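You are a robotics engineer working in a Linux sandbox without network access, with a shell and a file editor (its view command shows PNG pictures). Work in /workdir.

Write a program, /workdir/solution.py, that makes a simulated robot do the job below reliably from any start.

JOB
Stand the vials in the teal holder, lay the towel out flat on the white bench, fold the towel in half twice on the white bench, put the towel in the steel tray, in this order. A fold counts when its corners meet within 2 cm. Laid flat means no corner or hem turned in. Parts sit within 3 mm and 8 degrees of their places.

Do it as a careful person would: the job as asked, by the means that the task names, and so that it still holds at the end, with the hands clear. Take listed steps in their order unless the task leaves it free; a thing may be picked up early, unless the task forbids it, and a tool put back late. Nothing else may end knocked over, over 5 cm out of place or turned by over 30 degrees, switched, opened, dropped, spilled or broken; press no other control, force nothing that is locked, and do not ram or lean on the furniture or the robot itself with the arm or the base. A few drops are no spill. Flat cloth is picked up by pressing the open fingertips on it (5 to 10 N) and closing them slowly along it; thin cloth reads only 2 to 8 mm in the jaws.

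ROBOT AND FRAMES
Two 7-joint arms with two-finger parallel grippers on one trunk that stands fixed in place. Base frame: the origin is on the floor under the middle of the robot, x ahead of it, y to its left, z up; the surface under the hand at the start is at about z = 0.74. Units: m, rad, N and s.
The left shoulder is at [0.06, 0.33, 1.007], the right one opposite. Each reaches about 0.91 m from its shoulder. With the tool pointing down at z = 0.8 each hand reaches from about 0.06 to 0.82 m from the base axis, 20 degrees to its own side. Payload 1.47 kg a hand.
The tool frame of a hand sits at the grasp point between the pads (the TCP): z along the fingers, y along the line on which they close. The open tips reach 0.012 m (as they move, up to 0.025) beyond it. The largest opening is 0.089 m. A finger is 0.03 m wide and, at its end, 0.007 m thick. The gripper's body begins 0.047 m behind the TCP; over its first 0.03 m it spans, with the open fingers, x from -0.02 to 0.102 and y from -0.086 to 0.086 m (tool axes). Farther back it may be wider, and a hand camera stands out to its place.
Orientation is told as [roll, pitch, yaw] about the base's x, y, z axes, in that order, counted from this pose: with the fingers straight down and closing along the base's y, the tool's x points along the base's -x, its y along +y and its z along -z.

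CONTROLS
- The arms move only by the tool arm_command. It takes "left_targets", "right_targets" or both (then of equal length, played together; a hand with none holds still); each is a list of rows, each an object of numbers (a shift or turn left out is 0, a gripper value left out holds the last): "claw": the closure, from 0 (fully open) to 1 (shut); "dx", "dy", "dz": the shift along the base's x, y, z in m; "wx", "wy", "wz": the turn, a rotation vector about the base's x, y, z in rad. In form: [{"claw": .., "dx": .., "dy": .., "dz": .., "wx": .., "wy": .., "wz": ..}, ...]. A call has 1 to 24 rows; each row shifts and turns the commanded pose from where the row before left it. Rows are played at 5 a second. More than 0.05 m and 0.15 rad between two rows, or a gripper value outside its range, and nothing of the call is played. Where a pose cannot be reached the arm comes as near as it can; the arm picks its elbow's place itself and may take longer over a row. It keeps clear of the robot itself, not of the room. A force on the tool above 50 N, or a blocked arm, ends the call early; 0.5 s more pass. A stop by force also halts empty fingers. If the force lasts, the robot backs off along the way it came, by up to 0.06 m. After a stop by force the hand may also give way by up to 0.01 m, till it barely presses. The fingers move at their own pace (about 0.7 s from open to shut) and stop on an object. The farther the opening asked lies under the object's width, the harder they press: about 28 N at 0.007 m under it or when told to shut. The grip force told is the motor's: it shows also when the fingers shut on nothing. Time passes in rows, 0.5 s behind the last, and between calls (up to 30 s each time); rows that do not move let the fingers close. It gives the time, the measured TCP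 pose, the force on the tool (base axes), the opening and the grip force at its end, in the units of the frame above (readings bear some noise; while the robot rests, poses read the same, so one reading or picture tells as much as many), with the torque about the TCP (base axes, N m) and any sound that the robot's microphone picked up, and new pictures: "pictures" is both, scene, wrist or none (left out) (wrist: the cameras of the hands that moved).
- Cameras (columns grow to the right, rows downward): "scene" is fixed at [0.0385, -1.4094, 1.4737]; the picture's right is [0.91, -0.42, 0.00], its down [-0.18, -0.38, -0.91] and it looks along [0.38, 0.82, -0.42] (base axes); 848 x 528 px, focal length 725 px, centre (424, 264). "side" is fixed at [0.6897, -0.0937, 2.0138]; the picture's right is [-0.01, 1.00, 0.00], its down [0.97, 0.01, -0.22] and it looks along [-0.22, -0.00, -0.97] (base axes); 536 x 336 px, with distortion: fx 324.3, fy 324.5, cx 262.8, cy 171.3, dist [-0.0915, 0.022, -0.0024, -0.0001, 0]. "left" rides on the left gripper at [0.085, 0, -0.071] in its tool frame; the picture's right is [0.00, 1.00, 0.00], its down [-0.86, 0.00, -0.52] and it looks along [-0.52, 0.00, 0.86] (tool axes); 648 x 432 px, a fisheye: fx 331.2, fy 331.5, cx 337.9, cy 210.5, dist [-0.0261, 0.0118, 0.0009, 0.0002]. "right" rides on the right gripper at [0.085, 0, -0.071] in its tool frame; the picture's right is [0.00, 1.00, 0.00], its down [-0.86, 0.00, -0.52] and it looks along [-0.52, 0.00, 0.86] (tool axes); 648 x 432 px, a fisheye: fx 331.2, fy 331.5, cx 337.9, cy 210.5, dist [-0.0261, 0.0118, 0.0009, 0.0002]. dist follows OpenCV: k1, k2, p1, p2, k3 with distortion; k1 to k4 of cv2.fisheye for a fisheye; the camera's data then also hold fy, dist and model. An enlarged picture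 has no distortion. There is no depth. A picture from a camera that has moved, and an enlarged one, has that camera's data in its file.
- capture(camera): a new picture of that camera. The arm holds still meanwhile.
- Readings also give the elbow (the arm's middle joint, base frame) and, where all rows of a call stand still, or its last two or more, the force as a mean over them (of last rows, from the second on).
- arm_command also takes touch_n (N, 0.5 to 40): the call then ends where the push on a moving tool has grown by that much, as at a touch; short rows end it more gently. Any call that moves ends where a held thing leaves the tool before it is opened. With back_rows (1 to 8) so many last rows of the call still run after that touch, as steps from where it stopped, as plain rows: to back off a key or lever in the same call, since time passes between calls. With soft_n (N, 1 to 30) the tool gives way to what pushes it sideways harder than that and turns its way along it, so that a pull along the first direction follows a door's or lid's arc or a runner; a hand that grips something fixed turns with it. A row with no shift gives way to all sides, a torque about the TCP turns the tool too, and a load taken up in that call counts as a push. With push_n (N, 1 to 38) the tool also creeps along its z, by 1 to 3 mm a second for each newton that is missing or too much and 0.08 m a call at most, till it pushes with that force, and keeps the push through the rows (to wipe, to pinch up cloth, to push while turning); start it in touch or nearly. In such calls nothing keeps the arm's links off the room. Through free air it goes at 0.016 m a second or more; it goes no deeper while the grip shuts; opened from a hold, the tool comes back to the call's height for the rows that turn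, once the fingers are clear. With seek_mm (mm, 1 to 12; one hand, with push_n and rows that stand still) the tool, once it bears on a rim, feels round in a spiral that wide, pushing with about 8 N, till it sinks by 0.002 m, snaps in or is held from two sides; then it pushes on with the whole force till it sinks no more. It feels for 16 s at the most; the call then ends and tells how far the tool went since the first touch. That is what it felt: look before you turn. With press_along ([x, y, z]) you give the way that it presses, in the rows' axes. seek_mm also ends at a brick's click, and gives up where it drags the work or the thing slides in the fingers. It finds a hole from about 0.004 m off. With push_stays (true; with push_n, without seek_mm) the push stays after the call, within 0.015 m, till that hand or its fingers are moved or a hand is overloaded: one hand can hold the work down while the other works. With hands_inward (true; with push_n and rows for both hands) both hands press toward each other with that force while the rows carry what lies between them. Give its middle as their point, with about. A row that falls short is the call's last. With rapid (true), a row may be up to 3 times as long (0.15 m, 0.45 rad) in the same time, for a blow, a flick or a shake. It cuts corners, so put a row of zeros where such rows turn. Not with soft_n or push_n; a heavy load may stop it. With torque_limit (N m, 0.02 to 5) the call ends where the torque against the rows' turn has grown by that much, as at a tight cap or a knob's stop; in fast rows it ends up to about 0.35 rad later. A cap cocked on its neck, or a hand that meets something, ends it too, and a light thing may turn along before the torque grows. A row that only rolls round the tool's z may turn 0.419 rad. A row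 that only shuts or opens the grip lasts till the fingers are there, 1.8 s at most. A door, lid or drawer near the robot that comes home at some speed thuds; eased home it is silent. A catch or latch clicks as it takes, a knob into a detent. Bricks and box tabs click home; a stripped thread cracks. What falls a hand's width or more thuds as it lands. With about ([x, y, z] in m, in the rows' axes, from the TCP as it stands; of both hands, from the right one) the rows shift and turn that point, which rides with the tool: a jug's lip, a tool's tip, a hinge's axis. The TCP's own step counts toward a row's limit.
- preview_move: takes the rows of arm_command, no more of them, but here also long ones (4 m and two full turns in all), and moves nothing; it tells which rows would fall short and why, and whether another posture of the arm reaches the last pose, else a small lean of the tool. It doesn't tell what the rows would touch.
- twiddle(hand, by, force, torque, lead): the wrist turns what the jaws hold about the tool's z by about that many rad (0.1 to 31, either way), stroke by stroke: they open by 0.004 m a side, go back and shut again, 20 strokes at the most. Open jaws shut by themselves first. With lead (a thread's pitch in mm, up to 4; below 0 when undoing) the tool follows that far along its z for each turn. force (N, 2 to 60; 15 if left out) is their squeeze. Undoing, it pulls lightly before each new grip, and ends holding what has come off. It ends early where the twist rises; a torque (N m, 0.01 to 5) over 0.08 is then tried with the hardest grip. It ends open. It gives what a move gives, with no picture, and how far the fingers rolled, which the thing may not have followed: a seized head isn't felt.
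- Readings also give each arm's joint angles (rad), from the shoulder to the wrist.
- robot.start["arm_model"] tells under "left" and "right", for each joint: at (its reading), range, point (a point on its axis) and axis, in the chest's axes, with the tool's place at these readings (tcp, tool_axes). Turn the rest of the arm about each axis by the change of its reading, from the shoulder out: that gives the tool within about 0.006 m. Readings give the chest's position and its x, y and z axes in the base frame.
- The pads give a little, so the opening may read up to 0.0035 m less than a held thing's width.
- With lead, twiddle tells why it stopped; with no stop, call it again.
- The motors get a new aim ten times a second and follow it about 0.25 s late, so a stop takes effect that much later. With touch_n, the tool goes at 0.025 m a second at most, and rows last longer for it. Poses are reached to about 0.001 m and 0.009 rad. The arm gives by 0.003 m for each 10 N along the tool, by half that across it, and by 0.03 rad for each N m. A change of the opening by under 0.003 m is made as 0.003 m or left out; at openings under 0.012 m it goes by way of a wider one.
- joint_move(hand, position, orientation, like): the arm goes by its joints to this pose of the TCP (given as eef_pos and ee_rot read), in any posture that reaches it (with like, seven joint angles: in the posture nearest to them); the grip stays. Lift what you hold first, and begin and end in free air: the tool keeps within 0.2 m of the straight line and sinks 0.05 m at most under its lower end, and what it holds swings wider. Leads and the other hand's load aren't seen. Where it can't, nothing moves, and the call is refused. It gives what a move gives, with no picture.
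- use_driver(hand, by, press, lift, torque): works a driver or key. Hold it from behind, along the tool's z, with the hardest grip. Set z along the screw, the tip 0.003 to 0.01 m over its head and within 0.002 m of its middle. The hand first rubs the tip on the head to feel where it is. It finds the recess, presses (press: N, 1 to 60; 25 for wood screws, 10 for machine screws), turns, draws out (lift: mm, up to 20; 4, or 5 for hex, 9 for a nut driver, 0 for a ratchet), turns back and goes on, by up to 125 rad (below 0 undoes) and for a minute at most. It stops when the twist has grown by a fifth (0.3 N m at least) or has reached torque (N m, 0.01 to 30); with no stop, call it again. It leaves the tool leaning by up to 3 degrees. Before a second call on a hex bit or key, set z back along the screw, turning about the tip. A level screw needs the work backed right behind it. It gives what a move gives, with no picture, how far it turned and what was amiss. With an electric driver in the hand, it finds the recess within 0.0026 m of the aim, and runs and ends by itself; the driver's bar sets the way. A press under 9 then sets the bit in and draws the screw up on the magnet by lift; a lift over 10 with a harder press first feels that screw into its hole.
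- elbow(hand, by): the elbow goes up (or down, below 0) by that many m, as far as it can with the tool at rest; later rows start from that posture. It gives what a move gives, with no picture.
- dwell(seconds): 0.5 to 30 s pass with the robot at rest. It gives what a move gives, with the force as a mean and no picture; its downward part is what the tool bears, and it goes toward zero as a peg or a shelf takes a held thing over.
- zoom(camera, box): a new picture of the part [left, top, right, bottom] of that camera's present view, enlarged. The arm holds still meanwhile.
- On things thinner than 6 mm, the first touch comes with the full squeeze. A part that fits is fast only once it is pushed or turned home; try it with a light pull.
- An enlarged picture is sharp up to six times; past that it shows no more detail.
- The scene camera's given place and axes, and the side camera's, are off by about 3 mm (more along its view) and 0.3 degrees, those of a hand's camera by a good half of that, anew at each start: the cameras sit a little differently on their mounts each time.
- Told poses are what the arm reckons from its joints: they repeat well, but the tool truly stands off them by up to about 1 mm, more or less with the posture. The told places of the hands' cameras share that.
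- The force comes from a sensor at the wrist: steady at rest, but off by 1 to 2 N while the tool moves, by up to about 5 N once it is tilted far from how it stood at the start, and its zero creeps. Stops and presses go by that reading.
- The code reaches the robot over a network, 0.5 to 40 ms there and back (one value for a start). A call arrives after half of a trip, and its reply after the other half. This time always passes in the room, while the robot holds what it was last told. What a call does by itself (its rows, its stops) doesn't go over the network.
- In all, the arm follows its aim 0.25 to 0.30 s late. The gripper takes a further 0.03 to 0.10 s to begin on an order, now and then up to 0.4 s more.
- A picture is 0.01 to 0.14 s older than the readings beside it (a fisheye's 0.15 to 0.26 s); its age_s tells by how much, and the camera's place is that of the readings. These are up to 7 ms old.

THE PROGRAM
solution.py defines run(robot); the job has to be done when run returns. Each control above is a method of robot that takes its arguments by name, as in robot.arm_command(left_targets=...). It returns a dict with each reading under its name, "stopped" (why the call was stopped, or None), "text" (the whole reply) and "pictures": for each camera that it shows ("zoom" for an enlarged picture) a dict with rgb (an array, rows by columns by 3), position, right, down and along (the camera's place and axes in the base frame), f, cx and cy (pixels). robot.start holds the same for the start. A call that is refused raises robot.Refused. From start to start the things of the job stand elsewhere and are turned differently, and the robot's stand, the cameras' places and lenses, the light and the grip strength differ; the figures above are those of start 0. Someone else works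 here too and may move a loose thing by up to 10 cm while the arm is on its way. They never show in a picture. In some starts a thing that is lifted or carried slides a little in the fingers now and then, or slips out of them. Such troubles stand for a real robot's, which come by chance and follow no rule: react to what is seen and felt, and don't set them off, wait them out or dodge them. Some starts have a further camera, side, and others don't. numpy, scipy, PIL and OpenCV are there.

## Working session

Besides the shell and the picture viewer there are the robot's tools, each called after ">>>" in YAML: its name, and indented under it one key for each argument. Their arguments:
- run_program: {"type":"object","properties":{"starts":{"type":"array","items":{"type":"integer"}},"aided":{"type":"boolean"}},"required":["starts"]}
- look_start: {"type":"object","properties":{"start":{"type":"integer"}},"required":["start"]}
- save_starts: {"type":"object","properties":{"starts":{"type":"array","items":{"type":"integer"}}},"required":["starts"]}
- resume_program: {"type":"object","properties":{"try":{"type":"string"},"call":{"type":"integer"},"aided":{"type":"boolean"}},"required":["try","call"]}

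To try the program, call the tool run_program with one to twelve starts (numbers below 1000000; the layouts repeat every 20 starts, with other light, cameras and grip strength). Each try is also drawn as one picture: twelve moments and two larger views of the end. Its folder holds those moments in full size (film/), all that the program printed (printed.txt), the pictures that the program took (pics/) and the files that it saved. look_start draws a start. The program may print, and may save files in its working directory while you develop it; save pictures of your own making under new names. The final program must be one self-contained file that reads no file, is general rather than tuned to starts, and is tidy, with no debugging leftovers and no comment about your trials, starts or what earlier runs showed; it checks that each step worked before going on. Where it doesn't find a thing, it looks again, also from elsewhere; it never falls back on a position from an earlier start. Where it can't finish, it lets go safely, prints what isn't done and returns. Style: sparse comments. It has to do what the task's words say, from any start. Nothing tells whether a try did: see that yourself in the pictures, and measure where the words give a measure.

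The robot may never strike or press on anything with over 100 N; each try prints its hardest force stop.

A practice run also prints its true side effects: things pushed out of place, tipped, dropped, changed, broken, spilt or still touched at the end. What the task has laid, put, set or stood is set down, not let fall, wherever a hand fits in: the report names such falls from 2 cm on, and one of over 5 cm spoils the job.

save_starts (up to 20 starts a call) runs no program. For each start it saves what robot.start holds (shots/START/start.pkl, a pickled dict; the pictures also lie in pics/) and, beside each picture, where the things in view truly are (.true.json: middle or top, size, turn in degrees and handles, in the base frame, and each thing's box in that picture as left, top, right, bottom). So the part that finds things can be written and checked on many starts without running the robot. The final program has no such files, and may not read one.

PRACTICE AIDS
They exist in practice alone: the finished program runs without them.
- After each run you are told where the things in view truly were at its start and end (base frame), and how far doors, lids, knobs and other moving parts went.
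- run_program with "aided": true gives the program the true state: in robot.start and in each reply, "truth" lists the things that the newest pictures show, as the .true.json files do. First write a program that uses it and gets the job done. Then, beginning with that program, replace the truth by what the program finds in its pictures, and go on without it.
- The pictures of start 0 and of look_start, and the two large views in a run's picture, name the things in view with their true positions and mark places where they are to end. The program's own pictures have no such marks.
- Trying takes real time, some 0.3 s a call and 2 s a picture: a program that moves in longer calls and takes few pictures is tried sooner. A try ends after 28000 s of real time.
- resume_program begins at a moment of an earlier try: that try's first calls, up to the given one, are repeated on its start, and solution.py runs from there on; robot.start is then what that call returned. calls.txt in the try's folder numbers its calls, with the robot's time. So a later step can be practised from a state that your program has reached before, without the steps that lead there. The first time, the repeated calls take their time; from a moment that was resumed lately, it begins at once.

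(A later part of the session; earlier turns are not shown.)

View /workdir/view/s.png

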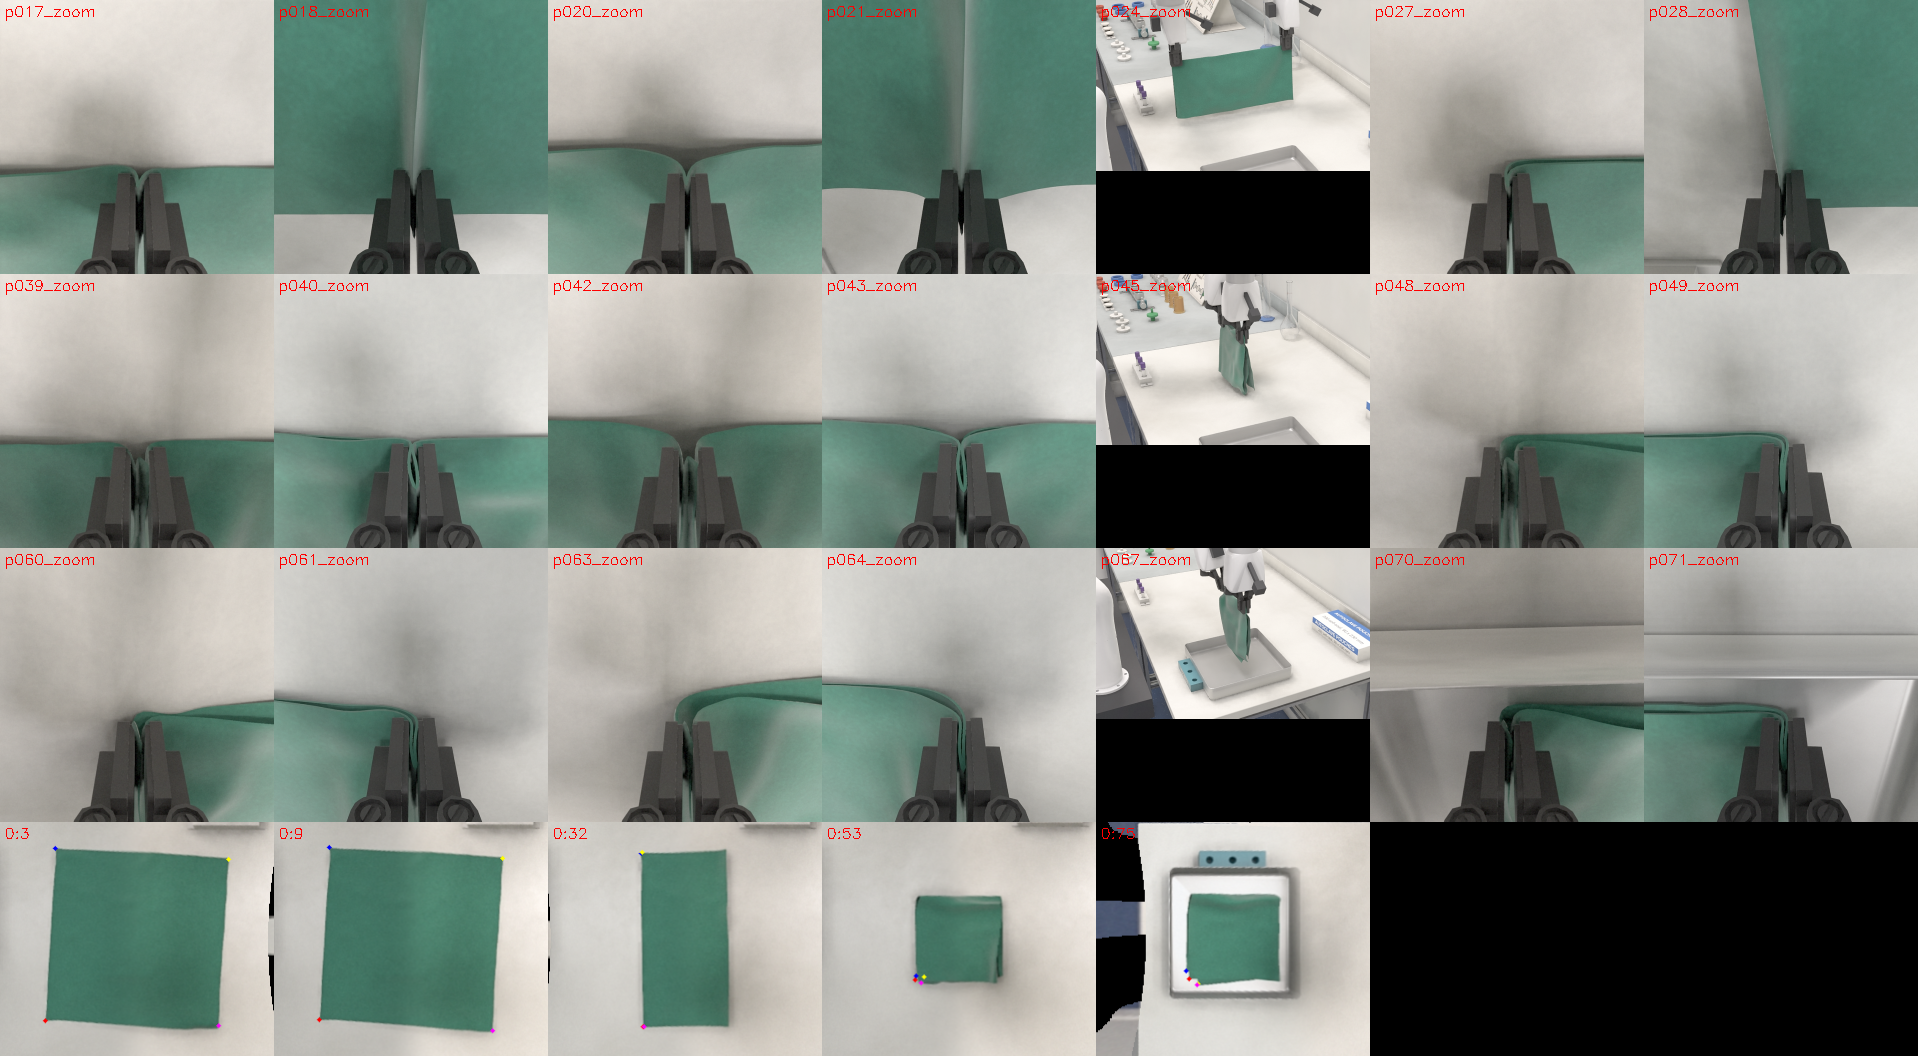

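```bash
cd /workdir && ls . src dev && wc -l src/*.py dev/*.py && cat src/a_core.py
```

```text
.:
dev
pics
runs
shots
solution.py
src
start0
view

dev:
base0.py
build.sh
dbg.py
exp.py
lib.py
log.sh
main.py
main_towel.py
sheet.py
show.sh
story.py
x1.py
x2.py

src:
a_core.py
b_view.py
c_find.py
e_job.py
f_towel.py
  271 src/a_core.py
   92 src/b_view.py
  193 src/c_find.py
  170 src/e_job.py
  299 src/f_towel.py
   43 dev/base0.py
   74 dev/dbg.py
   56 dev/exp.py
   12 dev/lib.py
    9 dev/main.py
   19 dev/main_towel.py
   25 dev/sheet.py
   29 dev/story.py
   31 dev/x1.py
   13 dev/x2.py
 1336 total
"""Stands the vials in the holder, then spreads the towel, folds it twice and lays it in the tray."""
import itertools
from collections import namedtuple

import cv2
import numpy as np
from scipy.spatial.transform import Rotation

HANDS = ("left", "right")
SIDE = {"left": 1.0, "right": -1.0}
OTHER = {"left": "right", "right": "left"}
FINGERS_DOWN = np.diag([-1.0, 1.0, -1.0])
UP = np.array([0.0, 0.0, 1.0])
UPRIGHT = np.zeros(2)
FULL_OPEN = 0.089
CAMERA_IN_TOOL = np.array([0.085, 0.0, -0.071])
GIVE = 0.0003
STRETCH_LIMIT = 0.632

BENCH_Z = 0.74
CLOTH_Z = BENCH_Z + 0.002
TRAVEL_Z = BENCH_Z + 0.12
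LOOK_Z = BENCH_Z + 0.40
VIAL_LENGTH = 0.06
CAP_RADIUS = 0.007
CAP_TOP_Z = BENCH_Z + 0.064
CAP_GRIP = 0.018
HOLDER_TOP_Z = BENCH_Z + 0.023
HOLDER_HALF = np.array([0.066, 0.018])
HOLE_RADIUS = 0.0066
RACK_HALF = np.array([0.076, 0.018])
HOLDER_TO_TRAY = 0.143
TRAY_HALF = 0.125
TRAY_FLOOR_Z = BENCH_Z + 0.004
TRAY_RIM_Z = BENCH_Z + 0.04
TOWEL = 0.358

# lean: the way the fingers point from straight down, as a level vector whose length is the angle
Pose = namedtuple("Pose", "p yaw lean width", defaults=(UPRIGHT, None))


class Failed(Exception):
    pass


class Box(namedtuple("Box", "centre axis half")):
    """A level rectangle."""

    def local(self, xy):
        return (xy - self.centre) @ np.array([self.axis, across(self.axis)]).T

    def point(self, u, v):
        return self.centre + u * self.axis + v * across(self.axis)

    def gap(self, xy):
        return (abs(self.local(xy)) - self.half).max(-1)

    def corners(self):
        return np.array([self.point(u * self.half[0], v * self.half[1]) for u, v in ((1, 1), (-1, 1), (-1, -1), (1, -1))])


def norm(v):
    return float(np.linalg.norm(v))


def unit(v):
    return np.asarray(v, float) / max(norm(v), 1e-9)


def heading(v):
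    return float(np.arctan2(v[1], v[0]))


def along(angle):
    return np.array([np.cos(angle), np.sin(angle)])


def across(v):
    return np.array([-v[1], v[0]])


def wrap(angle, period=2 * np.pi):
    return (angle + period / 2) % period - period / 2


def at(xy, z):
    return np.array([xy[0], xy[1], z], float)


def leaning(lean):
    return Rotation.from_rotvec([lean[1], -lean[0], 0.0]).as_matrix()


def tool_axes(yaw, lean):
    return leaning(lean) @ Rotation.from_rotvec(yaw * UP).as_matrix() @ FINGERS_DOWN


def tip_reach(width):
    """How far the fingertips stand beyond the TCP; the fingers swing on 55 mm links."""
    return np.sqrt(0.055 ** 2 - (width / 2 - 0.009) ** 2) - 0.03


def tips_at(point, yaw, lean=UPRIGHT, width=0.0):
    return Pose(point - tip_reach(width) * tool_axes(yaw, lean)[:, 2], yaw, lean, width)


def camera_at(point, yaw, lean=UPRIGHT, width=None):
    return Pose(point - tool_axes(yaw, lean) @ CAMERA_IN_TOOL, yaw, lean, width)


def shoulder(hand):
    return np.array([0.06, 0.33 * SIDE[hand], 1.007])


def azimuth(hand, p):
    return heading(p[:2] - shoulder(hand)[:2])


def wrist_turn(hand, p, yaw):
    """The last joint's angle from its stop; it is free from about 0.1 to 6.2 rad."""
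    return SIDE[hand] * (yaw - azimuth(hand, p))


def yaw_for(hand, p, camera_side):
    """The yaw within the wrist's range that puts the hand's camera on that side."""
    return azimuth(hand, p) + SIDE[hand] * (wrist_turn(hand, p, heading(-camera_side)) % (2 * np.pi))


def stretch(hand, pose):
    """The distance from shoulder to wrist that a pose needs."""
    down = tool_axes(pose.yaw, pose.lean)[:, 2]
    flange = pose.p - 0.247 * down - shoulder(hand)
    axial = flange @ down
    return float(np.hypot(axial, norm(flange - axial * down) - 0.076))


def lean_to_reach(hand, tips, limit=STRETCH_LIMIT):
    """The least outward lean with which the fingertips get to a point."""
    for angle in np.arange(0.0, 1.15, 0.02):
        lean = angle * along(azimuth(hand, tips))
        if stretch(hand, tips_at(tips, 0.0, lean)) < limit:
            break
    return lean


class Arms:
    """Moves both hands through absolute poses and keeps the latest readings."""

    def __init__(self, robot):
        self.robot = robot
        self.state = robot.start
        self.aim = {hand: self.measured(hand) for hand in HANDS}

    def position(self, hand):
        return np.array(self.state[hand + "_eef_pos"], float)

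    def axes(self, hand):
        return Rotation.from_euler("xyz", self.state[hand + "_ee_rot"]).as_matrix() @ FINGERS_DOWN

    def tips(self, hand):
        return self.position(hand) + tip_reach(self.width(hand)) * self.axes(hand)[:, 2]

    def force(self, hand):
        return np.array(self.state[hand + "_force"], float)

    def width(self, hand):
        return self.state[hand + "_grip_width"]

    def joints(self, hand):
        return self.state[hand + "_joint angles"]

    def measured(self, hand):
        p, axes = self.position(hand), self.axes(hand)
        lean = unit(axes[:2, 2]) * np.arccos(np.clip(-axes[2, 2], -1, 1))
        yaw = heading(-leaning(lean).T @ axes[:, 0])
        wrist = azimuth(hand, p) + SIDE[hand] * (self.joints(hand)[6] + np.pi)
        return Pose(p - GIVE * self.force(hand)[2] * UP, wrist + wrap(yaw - wrist), lean)

    def rows(self, paths, step):
        """Cuts paths of equally many poses into rows that the hands play together."""
        rows = {hand: [] for hand in paths}
        last = {hand: self.aim[hand] for hand in paths}
        for goals in zip(*paths.values()):
            legs = [(last[hand], goal) for hand, goal in zip(paths, goals)]
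            turn = 0.145 if any(norm(b.p - a.p) + norm(a.lean) + norm(b.lean) for a, b in legs) else 0.41
            need = max(max(norm(b.p - a.p) / step, (abs(b.yaw - a.yaw) + norm(b.lean - a.lean)) / turn) for a, b in legs)
            count = max(1, int(np.ceil(need - 1e-6)))
            for hand, (a, b) in zip(paths, legs):
                axes = [tool_axes(a.yaw + t * (b.yaw - a.yaw), a.lean + t * (b.lean - a.lean))
                        for t in np.linspace(0, 1, count + 1)]
                for old, new in zip(axes, axes[1:]):
                    values = np.r_[(b.p - a.p) / count, Rotation.from_matrix(new @ old.T).as_rotvec()]
                    rows[hand].append(dict(zip(("dx", "dy", "dz", "wx", "wy", "wz"), map(float, values))))
                if b.width is not None:
                    rows[hand][-count]["claw"] = float(np.clip(1 - b.width / FULL_OPEN, 0, 1))
                last[hand] = b
        return rows

    def go(self, paths, step=0.045, **options):
        """Plays a pose or a list of poses for each hand; tells whether they were played to the end."""
        paths = {hand: [path] if isinstance(path, Pose) else path for hand, path in paths.items()}
        rows = self.rows(paths, step)
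        for i in range(0, len(next(iter(rows.values()))), 24):
            targets = {hand + "_targets": r[i:i + 24] for hand, r in rows.items()}
            self.state = self.robot.arm_command(**targets, **options)
            cut = bool(self.state["stopped"]) or "out of reach" in self.state["text"]
            if cut:
                break
        for hand, path in paths.items():
            lost = cut or "push_n" in options or norm(path[-1].p - self.position(hand)) > 0.012
            self.aim[hand] = self.measured(hand) if lost else path[-1]._replace(width=None)
        return not cut

    def shifted(self, hand, by=(0, 0, 0), width=None):
        return self.aim[hand]._replace(p=self.aim[hand].p + by, width=width)

    def wait(self, seconds=0.5):
        self.state = self.robot.dwell(seconds=seconds)

    def swing(self, hand, pose):
        """Goes by the joints, to a plain posture; the shoulder joints drift against each other otherwise."""
        joints = self.joints(hand)
        like = [-SIDE[hand] * azimuth(hand, pose.p), 0.0, 0.0, joints[3], 0.0, joints[5],
                wrist_turn(hand, pose.p, pose.yaw) - np.pi]
        angles = Rotation.from_matrix(tool_axes(pose.yaw, pose.lean) @ FINGERS_DOWN).as_euler("xyz")
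        try:
            self.state = self.robot.joint_move(hand=hand, position=pose.p.tolist(), orientation=angles.tolist(),
                                               like=[float(q) for q in like])
        except self.robot.Refused:
            return
        self.aim[hand] = self.measured(hand)

    def rise(self, z, hands=HANDS):
        low = [hand for hand in hands if self.aim[hand].p[2] < z - 0.01]
        if low:
            self.go({hand: self.shifted(hand, (z - self.aim[hand].p[2]) * UP) for hand in low})

    def roll(self, yaws):
        """Makes the larger part of a long turn on the spot, where the wrist is quickest."""
        paths = {}
        for hand, yaw in yaws.items():
            aim = self.aim[hand]._replace(lean=UPRIGHT)
            yaw = azimuth(hand, aim.p) + SIDE[hand] * np.clip(wrist_turn(hand, aim.p, yaw), 0.7, 5.6)
            if abs(yaw - aim.yaw) > 1.2:
                paths[hand] = [aim, aim._replace(yaw=yaw)]
        if paths:
            self.go(paths)

    def park(self, poses):
        """Takes empty hands up to poses high over the bench and well apart."""
        self.rise(TRAVEL_Z, list(poses))
        far = {hand: pose for hand, pose in poses.items() if abs(pose.yaw - self.aim[hand].yaw) > 2.0}
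        if far:
            self.go({hand: pose._replace(lean=UPRIGHT, yaw=self.aim[hand].yaw + azimuth(hand, pose.p) - azimuth(hand, self.aim[hand].p))
                     if hand in far else pose for hand, pose in poses.items()})
            self.roll({hand: pose.yaw for hand, pose in far.items()})
        self.go({hand: [pose, pose] for hand, pose in poses.items()})
        for hand, pose in poses.items():
            if abs(self.joints(hand)[2]) > 0.9 or norm(self.aim[hand].p - pose.p) > 0.02:
                self.swing(hand, pose)

    def sync(self, hands=HANDS):
        """Reckons the next move from where the hands are, not from where they were sent."""
        for hand in hands:
            self.aim[hand] = self.measured(hand)

    def look(self, camera):
        return View(self.robot.capture(camera=camera)["pictures"][camera])

    def zoom(self, camera, box):
        return View(self.robot.zoom(camera=camera, box=[int(v) for v in box])["pictures"]["zoom"])
```

```bash
cd /workdir && cat src/b_view.py src/c_find.py
```

```text
class View:
    """A picture with its camera model and its pixels sorted by colour."""

    def __init__(self, picture):
        self.origin = np.array(picture["position"], float)
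        self.axes = np.array([picture[k] for k in ("right", "down", "along")], float)
        self.focal = np.array([picture["f"], picture.get("fy", picture["f"])], float)
        self.centre = np.array([picture["cx"], picture["cy"]], float)
        self.model = picture.get("model")
        self.dist = np.array(picture.get("dist", np.zeros(5)), float)

        rgb = cv2.GaussianBlur(np.asarray(picture["rgb"], np.float32), (0, 0), 0.7)
        pixels = rgb[::4, ::4].reshape(-1, 3)
        grey = pixels[(pixels.min(1) > 0.72 * pixels.max(1)) & (pixels.min(1) > 60)]
        white = np.median(grey[grey.sum(1) >= np.median(grey.sum(1))], 0) if len(grey) > 50 else 190.0
        rgb /= white
        r, g, b = np.log(rgb + 0.06).transpose(2, 0, 1)
        hue = np.degrees(np.arctan2(b - g, g - r))
        chroma = np.hypot(b - g, g - r)
        self.level = rgb.mean(2)
        self.green = (chroma > 0.15) & (hue > -42) & (hue < -3) & (rgb[..., 1] > 0.05)
        self.teal = (chroma > 0.2) & (hue > 1) & (hue < 30)
        self.purple = (chroma > 0.27) & (hue > 95) & (hue < 135)
        self.grey = chroma < 0.15
        black = cv2.medianBlur(np.uint8(self.grey & (self.level < 0.3)), 5) > 0
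        self.clear = ~grown(shrunk(black, 4), 8)
        self.clear[int(0.92 * len(rgb)):] = False

    def project(self, points):
        c = (np.asarray(points, float) - self.origin) @ self.axes.T
        xy = c[..., :2] / np.maximum(c[..., 2:], 1e-4)
        r2 = (xy ** 2).sum(-1, keepdims=True)
        k = self.dist
        if self.model == "fisheye":
            r = np.sqrt(r2) + 1e-9
            t = np.arctan(r)
            xy = xy * t * np.polyval([k[3], k[2], k[1], k[0], 1.0], t * t) / r
        elif self.model:
            r2 = np.minimum(r2, 2.0)
            shear = 2 * (xy @ [k[3], k[2]])[..., None]
            xy = xy * (np.polyval([k[4], k[1], k[0], 1.0], r2) + shear) + r2 * [k[3], k[2]]
        return xy * self.focal + self.centre

    def rays(self, pixels):
        xy = ((np.asarray(pixels, float) - self.centre) / self.focal).reshape(-1, 1, 2)
        if self.model == "fisheye":
            xy = cv2.fisheye.undistortPoints(xy, np.eye(3), self.dist)
        elif self.model:
            xy = cv2.undistortPoints(xy, np.eye(3), self.dist)
        rays = np.c_[xy[:, 0], np.ones(len(xy))] @ self.axes
        rays /= np.linalg.norm(rays, axis=1, keepdims=True)
        return rays.reshape(np.shape(pixels)[:-1] + (3,))

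    def on_plane(self, pixels, z):
        rays = self.rays(pixels)
        return self.origin[:2] + rays[..., :2] * (z - self.origin[2]) / np.minimum(rays[..., 2:], -1e-3)

    def sample(self, image, xy, z, outside=0.0):
        """An image's values at a grid of level points."""
        points = np.concatenate([xy, np.full(xy.shape[:-1] + (1,), z)], -1)
        pixels = np.clip(self.project(points), -9, 9999).astype(np.float32)
        return cv2.remap(image.astype(np.float32), pixels, None, cv2.INTER_LINEAR, borderValue=outside)

    def outlines(self, mask, z):
        """The outlines of a mask's patches, cast on a level plane, the largest first."""
        contours = cv2.findContours(mask.astype(np.uint8), cv2.RETR_EXTERNAL, cv2.CHAIN_APPROX_NONE)[0]
        cast = [self.on_plane(c[:, 0], z) for c in contours if len(c) > 5]
        return sorted((o for o in cast if in_work_area(o.mean(0))), key=area, reverse=True)


def grown(mask, cells):
    return cv2.dilate(np.uint8(mask), np.ones((2 * cells + 1,) * 2, np.uint8)) > 0


def shrunk(mask, cells):
    return ~grown(~mask, cells)


def in_work_area(xy):
    return 0.12 < xy[0] < 0.95 and abs(xy[1]) < 0.75


def area(outline):
    return cv2.contourArea(np.float32(outline))


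def grid(centre, axis, half, cell):
    """Level points round a centre; the first index runs along the axis, the second across it."""
    u, v = (np.arange(-round(h / cell), round(h / cell) + 1) * cell for h in half)
    return centre + u[:, None, None] * axis + v[None, :, None] * across(axis)


def box_round(points):
    centre, size, angle = cv2.minAreaRect(np.float32(points))
    axis, half = along(np.radians(angle)), np.array(size) / 2
    return Box(np.array(centre), axis, half) if half[0] > half[1] else Box(np.array(centre), across(axis), half[::-1])


def nearest(points, target, within=np.inf):
    best = min(points, key=lambda p: norm(p - target), default=None)
    return best if best is not None and norm(best - target) < within else None


def steepest(views, xy):
    return min(views, key=lambda view: norm(view.origin[:2] - xy) / (view.origin[2] - BENCH_Z))


def find_caps(view):
    """The axes of upright vials. A cap's far edge belongs to its top, its near edge to its side."""
    caps = []
    for outline in view.outlines(view.purple, CAP_TOP_Z):
        away = unit(outline.mean(0) - view.origin[:2])
        u, v = outline @ away, outline @ across(away)
        radius = np.ptp(v) / 2
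        if 0.6 * CAP_RADIUS < radius < 1.5 * CAP_RADIUS and np.ptp(u) > 1.5 * radius:
            caps.append((u.max() - radius) * away + (v.min() + radius) * across(away))
    return caps


def find_holder(view):
    for outline in view.outlines(view.teal, HOLDER_TOP_Z):
        cells = grid(box_round(outline).centre, along(0.0), (0.1, 0.1), 0.001)
        solid = np.minimum(view.sample(view.teal, cells, HOLDER_TOP_Z), view.sample(view.teal, cells, BENCH_Z + 0.008)) > 0.5
        if solid.sum() > 2000:
            box = box_round(cells[solid])
            if (abs(box.half - HOLDER_HALF) < 0.009).all():
                return box._replace(half=HOLDER_HALF)
    return None


def find_holes(view, near, half=0.09, cell=0.0005):
    """The holder's empty holes: rings that are darker inside than outside all the way round."""
    cells = grid(near, along(0.0), (half, half), cell)
    shade = np.log(view.sample(view.level, cells, HOLDER_TOP_Z) + 0.03)
    teal = view.sample(view.teal, cells, HOLDER_TOP_Z)
    offsets = grid(np.zeros(2), along(0.0), (0.012, 0.012), cell)
    radius = np.linalg.norm(offsets, axis=2)

    def ring(image, inner, outer):
        kernel = np.float32((radius >= inner) & (radius < outer))
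        return cv2.filter2D(image, -1, kernel / kernel.sum())

    shade = np.maximum(shade, ring(shade, 0.008, 0.011) - 0.3)
    score = ring(shade, HOLE_RADIUS, HOLE_RADIUS + 0.002) - ring(shade, HOLE_RADIUS - 0.002, HOLE_RADIUS)
    score[(ring(teal, 0.008, 0.011) < 0.85) | (ring(teal, 0.0, HOLE_RADIUS) < 0.3)] = 0
    peaks = (score > 0.1) & (score == cv2.dilate(score, np.ones((41, 41), np.uint8)))
    return list(cells[peaks])


def find_tray(view, holder):
    """The tray hangs on one of the holder's long sides: the one where three rims show."""
    def rims(side):
        tray = Box(holder.centre + HOLDER_TO_TRAY * side, side, np.full(2, TRAY_HALF))
        contrast = []
        for out in (side, across(side), -across(side)):
            strip = grid(tray.centre + TRAY_HALF * out, out, (0.02, 0.09), 0.001)
            contrast.append(np.median(np.ptp(view.sample(view.level, strip, TRAY_RIM_Z - 0.01), axis=0)))
        floor = grid(tray.centre, side, (0.09, 0.09), 0.01)
        return np.minimum(contrast, 0.2).sum() * view.sample(view.grey, floor, TRAY_FLOOR_Z).mean(), tray

    return max((rims(s * across(holder.axis)) for s in (1, -1)), key=lambda found: found[0])[1]


CELL = 0.002
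PLAN = grid(np.array([0.56, 0.0]), along(0.0), (0.44, 0.72), CELL)
Corner = namedtuple("Corner", "p out angle")


def on_plan(image, xy):
    index = np.clip(np.rint((xy - PLAN[0, 0]) / CELL).astype(int), 0, np.array(image.shape) - 1)
    return image[index[..., 0], index[..., 1]]


def mosaic(views, masks, z):
    """Masks of several views on one plan of the bench, and which part of the plan was seen."""
    total = weight = 0.0
    for view, mask in zip(views, masks):
        cast = view.sample(np.dstack([mask & view.clear, view.clear]), PLAN, z)
        nearness = (((PLAN - view.origin[:2]) ** 2).sum(2) + 0.05) ** -3
        total, weight = total + nearness * cast[..., 0], weight + nearness * cast[..., 1]
    return total > 0.5 * weight, weight > 0


class Cloth:
    """The towel's outline from above, anticlockwise."""

    def __init__(self, outline, whole):
        self.outline, self.whole = outline, whole
        self.box = box_round(outline)
        self.share = area(outline) / TOWEL ** 2
        self.quad = self.fit_quad()
        self.sides = np.linalg.norm(np.roll(self.quad, -1, 0) - self.quad, axis=1)
        self.missing = np.array([np.linalg.norm(outline - p, axis=1).min() for p in self.quad])

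    def fit_quad(self):
        """The corners in which lines through the four edges meet."""
        corners, lines = self.box.corners(), []
        self.ragged = 0.0
        for a, b in zip(corners, np.roll(corners, -1, 0)):
            u, v = Box(a, unit(b - a), None).local(self.outline).T
            edge = (abs(u / norm(b - a) - 0.5) < 0.38) & (v < 0.5 * self.box.half.min())
            slope, offset = np.polyfit(u[edge], v[edge], 1) if edge.sum() > 9 else (0.0, 0.0)
            self.ragged = max(self.ragged, np.max(abs(v - slope * u - offset)[edge], initial=0.0))
            normal = across(unit(b - a)) - np.clip(slope, -0.4, 0.4) * unit(b - a)
            lines.append(np.r_[normal, normal @ a + offset])
        pairs = np.stack([np.roll(lines, 1, 0), lines], 1)
        return np.linalg.solve(pairs[..., :2], pairs[..., 2:])[..., 0]

    def edge(self, out):
        """The two ends of the edge that faces that way."""
        i = np.argmax((self.quad + np.roll(self.quad, -1, 0)) @ out)
        return self.quad[i], self.quad[(i + 1) % 4]

    def corners(self):
        """The outline's sharp outer points."""
        before, after = (np.roll(self.outline, k, 0) - self.outline for k in (13, -13))
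        angles = (np.arctan2(before[:, 1], before[:, 0]) - np.arctan2(after[:, 1], after[:, 0])) % (2 * np.pi)
        found = []
        for i in np.argsort(angles):
            if angles[i] > 2.6:
                break
            if all(norm(self.outline[i] - c.p) > 0.035 for c in found):
                body = self.outline[np.linalg.norm(self.outline - self.outline[i], axis=1) < 0.045]
                found.append(Corner(self.outline[i], unit(self.outline[i] - body.mean(0)), angles[i]))
        return found


def find_towel(views, z=CLOTH_Z):
    green, seen = mosaic(views, [view.green for view in views], z)
    green = cv2.medianBlur(np.uint8(shrunk(grown(green, 1), 1)), 3)
    contour = max(cv2.findContours(green, cv2.RETR_EXTERNAL, cv2.CHAIN_APPROX_NONE)[0], key=cv2.contourArea, default=None)
    if contour is None or cv2.contourArea(contour) * CELL ** 2 < 0.06 * TOWEL ** 2:
        return None
    outline = PLAN[contour[:, 0, 1], contour[:, 0, 0]]
    if cv2.contourArea(np.float32(outline), True) < 0:
        outline = outline[::-1]
    tangents = np.roll(outline, -2, 0) - np.roll(outline, 2, 0)
    outline = outline + tangents[:, ::-1] * [0.15, -0.15]
    return Cloth(outline, on_plan(shrunk(seen, 3), outline).mean() > 0.98)


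def find_clutter(views):
    """Where the plan shows anything but bare bench top or towel: things, edges, the seam to the next bench."""
    def marked(view):
        level = np.uint8(np.clip(view.level * 170, 0, 255))
        marks = ~view.grey | (view.level < 0.4) | (level < 0.85 * cv2.medianBlur(level, 15))
        return grown(marks, 1) & ~grown(shrunk(view.green, 2) | ~view.clear, 16)

    clutter, seen = mosaic(views, [marked(view) for view in views], BENCH_Z)
    return clutter | ~seen


def find_edge(view, middle, out, half_length, reach=0.035):
    """How far beyond a point the towel ends along a direction; None if its edge does not show there."""
    strip = grid(middle, out, (reach, half_length), 0.0005)
    green, clear = np.moveaxis(view.sample(np.dstack([view.green, view.clear]), strip, CLOTH_Z), 2, 0)
    balance = np.cumsum((2 * green - 1) * clear, axis=0)
    shows = (balance.max(0) > 10) & (balance.max(0) - balance[-1] > 10)
    return np.median(balance.argmax(0)[shows] + 1) * 0.0005 - reach if shows.mean() > 0.5 else None


def find_corner(view, corner, out, outer):
    """A square corner seen from close by, where the edges facing out and outer meet."""
    shifts = [find_edge(view, corner - 0.03 * b, a, 0.015) for a, b in ((out, outer), (outer, out))]
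    return None if None in shifts else corner + shifts[0] * out + shifts[1] * outer


def find_middle(view, middle, outer):
    """The middle of a full-length edge, seen from close by."""
    ends = [find_edge(view, middle - 0.02 * outer + TOWEL / 2 * way, way, 0.012) for way in (across(outer), -across(outer))]
    depth = find_edge(view, middle, outer, 0.03)
    print('middle', ends, depth)
    return None if None in ends + [depth] else middle + (ends[0] - ends[1]) / 2 * across(outer) + depth * outer


def find_tip(view, tip, out):
    cells = grid(tip, out, (0.03, 0.02), 0.001)
    points = cells[shrunk(view.sample(view.green, cells, CLOTH_Z + 0.003) > 0.5, 1)]
    if len(points) < 60:
        return None
    depth = (points - tip) @ out
    end = points[depth > depth.max() - 0.015].mean(0)
    return end + (depth.max() + 0.002 - (end - tip) @ out) * out if depth.max() < 0.025 else None
```

```bash
cd /workdir && cat src/e_job.py
```

```text
class Bench:
    """What the hands' cameras have seen of the workplace."""

    LOOKOUTS = ((0.30, 0.22), (0.48, 0.16), (0.42, 0.45))

    def __init__(self, arms):
        self.arms = arms
        self.views = []
        self.holder = self.tray = self.rack = None

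    @staticmethod
    def lookout(hand, xy):
        p = at(xy, LOOK_Z)
        yaw = SIDE[hand] * max(0.0, SIDE[hand] * azimuth(hand, p) + 0.3)
        return Pose(p, yaw, -0.15 * along(yaw), 0.014)

    def surveys(self):
        """Yields both hands' views from one lookout after another."""
        for x, y in self.LOOKOUTS:
            self.arms.park({hand: self.lookout(hand, (x, SIDE[hand] * y)) for hand in HANDS})
            self.views = [self.arms.look(hand) for hand in HANDS]
            self.note_holder(self.views)
            yield self.views

    def stand_aside(self, hand):
        self.arms.park({hand: self.lookout(hand, (0.38, SIDE[hand] * 0.62))})

    def note_holder(self, views):
        found = {view: find_holder(view) for view in views}
        views = [view for view in views if found[view]]
        if views:
            view = steepest(views, found[views[0]].centre)
            self.holder, self.tray = found[view], find_tray(view, found[view])
        return bool(views)


class Vials:
    """Takes the vials to the holder one by one."""

    OPEN = 0.036

    def __init__(self, arms, bench):
        self.arms, self.bench = arms, bench
        self.total = 0

    def run(self):
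        for _ in range(7):
            loose, holes, housed = self.take_stock()
            print('stock', loose, holes, housed)
            if not loose:
                if housed < max(self.total, 1):
                    raise Failed("a vial is nowhere to be seen")
                return
            if not holes:
                raise Failed("the holder has no free hole")
            loose.sort(key=lambda cap: norm(cap - self.bench.holder.centre))
            holes.sort(key=lambda hole: -norm(hole - loose[0]))
            hand = min(HANDS, key=lambda h: max(norm(p - shoulder(h)[:2]) for p in loose + holes))
            self.bench.stand_aside(OTHER[hand])
            for i, (cap, hole) in enumerate(zip(loose, holes)):
                foot_z = self.clear_height(cap, hole, loose[i + 1:] + self.housed)
                if not (self.pick(hand, cap, foot_z) and self.place(hand, hole, foot_z)):
                    break
        raise Failed("the vials would not all go into the holder")

    def take_stock(self):
        """The vials outside the holder, its free holes, and how many vials stand in it."""
        bench = self.bench
        for views in bench.surveys():
            if bench.holder is None:
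                continue
            seen = sorted(((norm(cap - view.origin[:2]), cap) for view in views for cap in find_caps(view)), key=lambda s: s[0])
            caps = []
            for _, cap in seen:
                if nearest(caps, cap, 0.03) is None:
                    caps.append(cap)
            loose = [cap for cap in caps if bench.holder.gap(cap) > -0.005]
            holes = find_holes(steepest(views, bench.holder.centre), bench.holder.centre)
            if bench.rack is None and loose:
                axis = box_round(loose).axis if len(loose) > 1 else along(np.pi / 2)
                bench.rack = Box(np.mean(loose, 0), axis, RACK_HALF)
            self.total = max(self.total, len(caps))
            if bool(loose) == bool(holes):
                break
        if bench.holder is None:
            raise Failed("the teal holder is nowhere to be seen")
        self.housed = [cap for cap in caps if bench.holder.gap(cap) <= -0.005]
        return loose, holes, len(caps) - len(loose)

    def clear_height(self, start, end, caps):
        """How high the vial's foot has to travel to pass over what is on the way."""
        way = Box((start + end) / 2, unit(end - start), np.array([norm(end - start) / 2, 0.03]))
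        cells = grid(*way, 0.005)
        towel = any(view.sample(view.green, cells, TRAY_RIM_Z).mean() > 0.003 for view in self.bench.views)
        return CAP_TOP_Z + 0.03 if towel or any(way.gap(cap) < 0 for cap in caps) else TRAY_RIM_Z + 0.012

    def pick(self, hand, cap, foot_z):
        arms = self.arms
        side = self.bench.rack.axis * np.sign(self.bench.rack.axis @ (cap - shoulder(hand)[:2]))
        yaw = yaw_for(hand, cap, side)
        for lean in np.arange(0.0, 0.6, 0.05)[:, None] * side:
            hover = tips_at(at(cap, CAP_TOP_Z + 0.05), yaw, lean, self.OPEN)
            if stretch(hand, hover) < STRETCH_LIMIT:
                break
        arms.go({hand: [hover._replace(p=hover.p - at(0.04 * side, -0.03)), hover, hover]})
        cap = nearest(find_caps(arms.look(hand)), cap, 0.02)
        print('cap', cap, lean)
        if cap is None:
            return False
        heights = (CAP_TOP_Z + 0.015, CAP_TOP_Z - CAP_GRIP)
        down = [tips_at(at(cap + 0.01 * lean, z), yaw, lean, 2 * CAP_RADIUS)._replace(width=self.OPEN) for z in heights]
        arms.sync([hand])
        arms.go({hand: down}, step=0.02)
        arms.go({hand: arms.shifted(hand, width=0.0)})
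        self.foot = arms.axes(hand).T @ (at(cap, CAP_TOP_Z - VIAL_LENGTH) - arms.position(hand)) * [1, 0, 1]
        self.home = cap
        if self.holding(hand):
            arms.go({hand: arms.shifted(hand, (foot_z - CAP_TOP_Z + VIAL_LENGTH) * UP)}, step=0.012)
        if not self.holding(hand):
            arms.go({hand: arms.shifted(hand, width=self.OPEN)})
            return False
        return True

    def holding(self, hand):
        return 0.008 < self.arms.width(hand) < 0.018

    def place(self, hand, hole, foot_z):
        arms, holder = self.arms, self.bench.holder
        held = arms.aim[hand]
        yaw = min((yaw_for(hand, hole, s * holder.axis) for s in (1, -1)), key=lambda y: abs(y - held.yaw))
        lean = norm(held.lean) * along(heading(held.lean) + yaw - held.yaw)

        def foot_at(xy, z):
            return Pose(at(xy, z) - tool_axes(yaw, lean) @ self.foot, yaw, lean)

        past = 0.02
        for _ in range(4):
            hover = foot_at(hole + past * along(yaw), foot_z)
            arms.rise(hover.p[2], [hand])
            arms.go({hand: [hover, hover]}, step=0.035)
            if not self.holding(hand):
                return False
            found = nearest(find_holes(arms.look(hand), hole, 0.13), hole)
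            print('hole', found)
            if found is not None and past > 0 and norm(found - hole) < 0.015:
                return self.insert(hand, foot_at(found, CAP_TOP_Z - VIAL_LENGTH))
            hole, past = (hole, -0.08) if found is None else (found, 0.02)
            foot_z = CAP_TOP_Z + 0.015
        raise Failed('moved')

    def insert(self, hand, seat):
        arms = self.arms

        def above(height):
            return seat._replace(p=seat.p + height * UP)

        arms.sync([hand])
        arms.go({hand: [above(arms.aim[hand].p[2] - seat.p[2]), above(0.03), above(0.03)]}, step=0.02)
        arms.sync([hand])
        for _ in range(3):
            arms.go({hand: [above(min(0.027, arms.aim[hand].p[2] - seat.p[2])), above(0.001)]}, step=0.003, touch_n=5.0)
            print('short', arms.position(hand) - seat.p)
            if arms.position(hand)[2] - seat.p[2] < 0.008:
                break
        else:
            arms.go({hand: [arms.aim[hand]] * 2}, push_n=6.0, seek_mm=5.0, press_along=[0, 0, -1])
        arms.go({hand: [arms.shifted(hand, width=self.OPEN), arms.shifted(hand, 0.06 * UP)]}, step=0.02)
        return True
```

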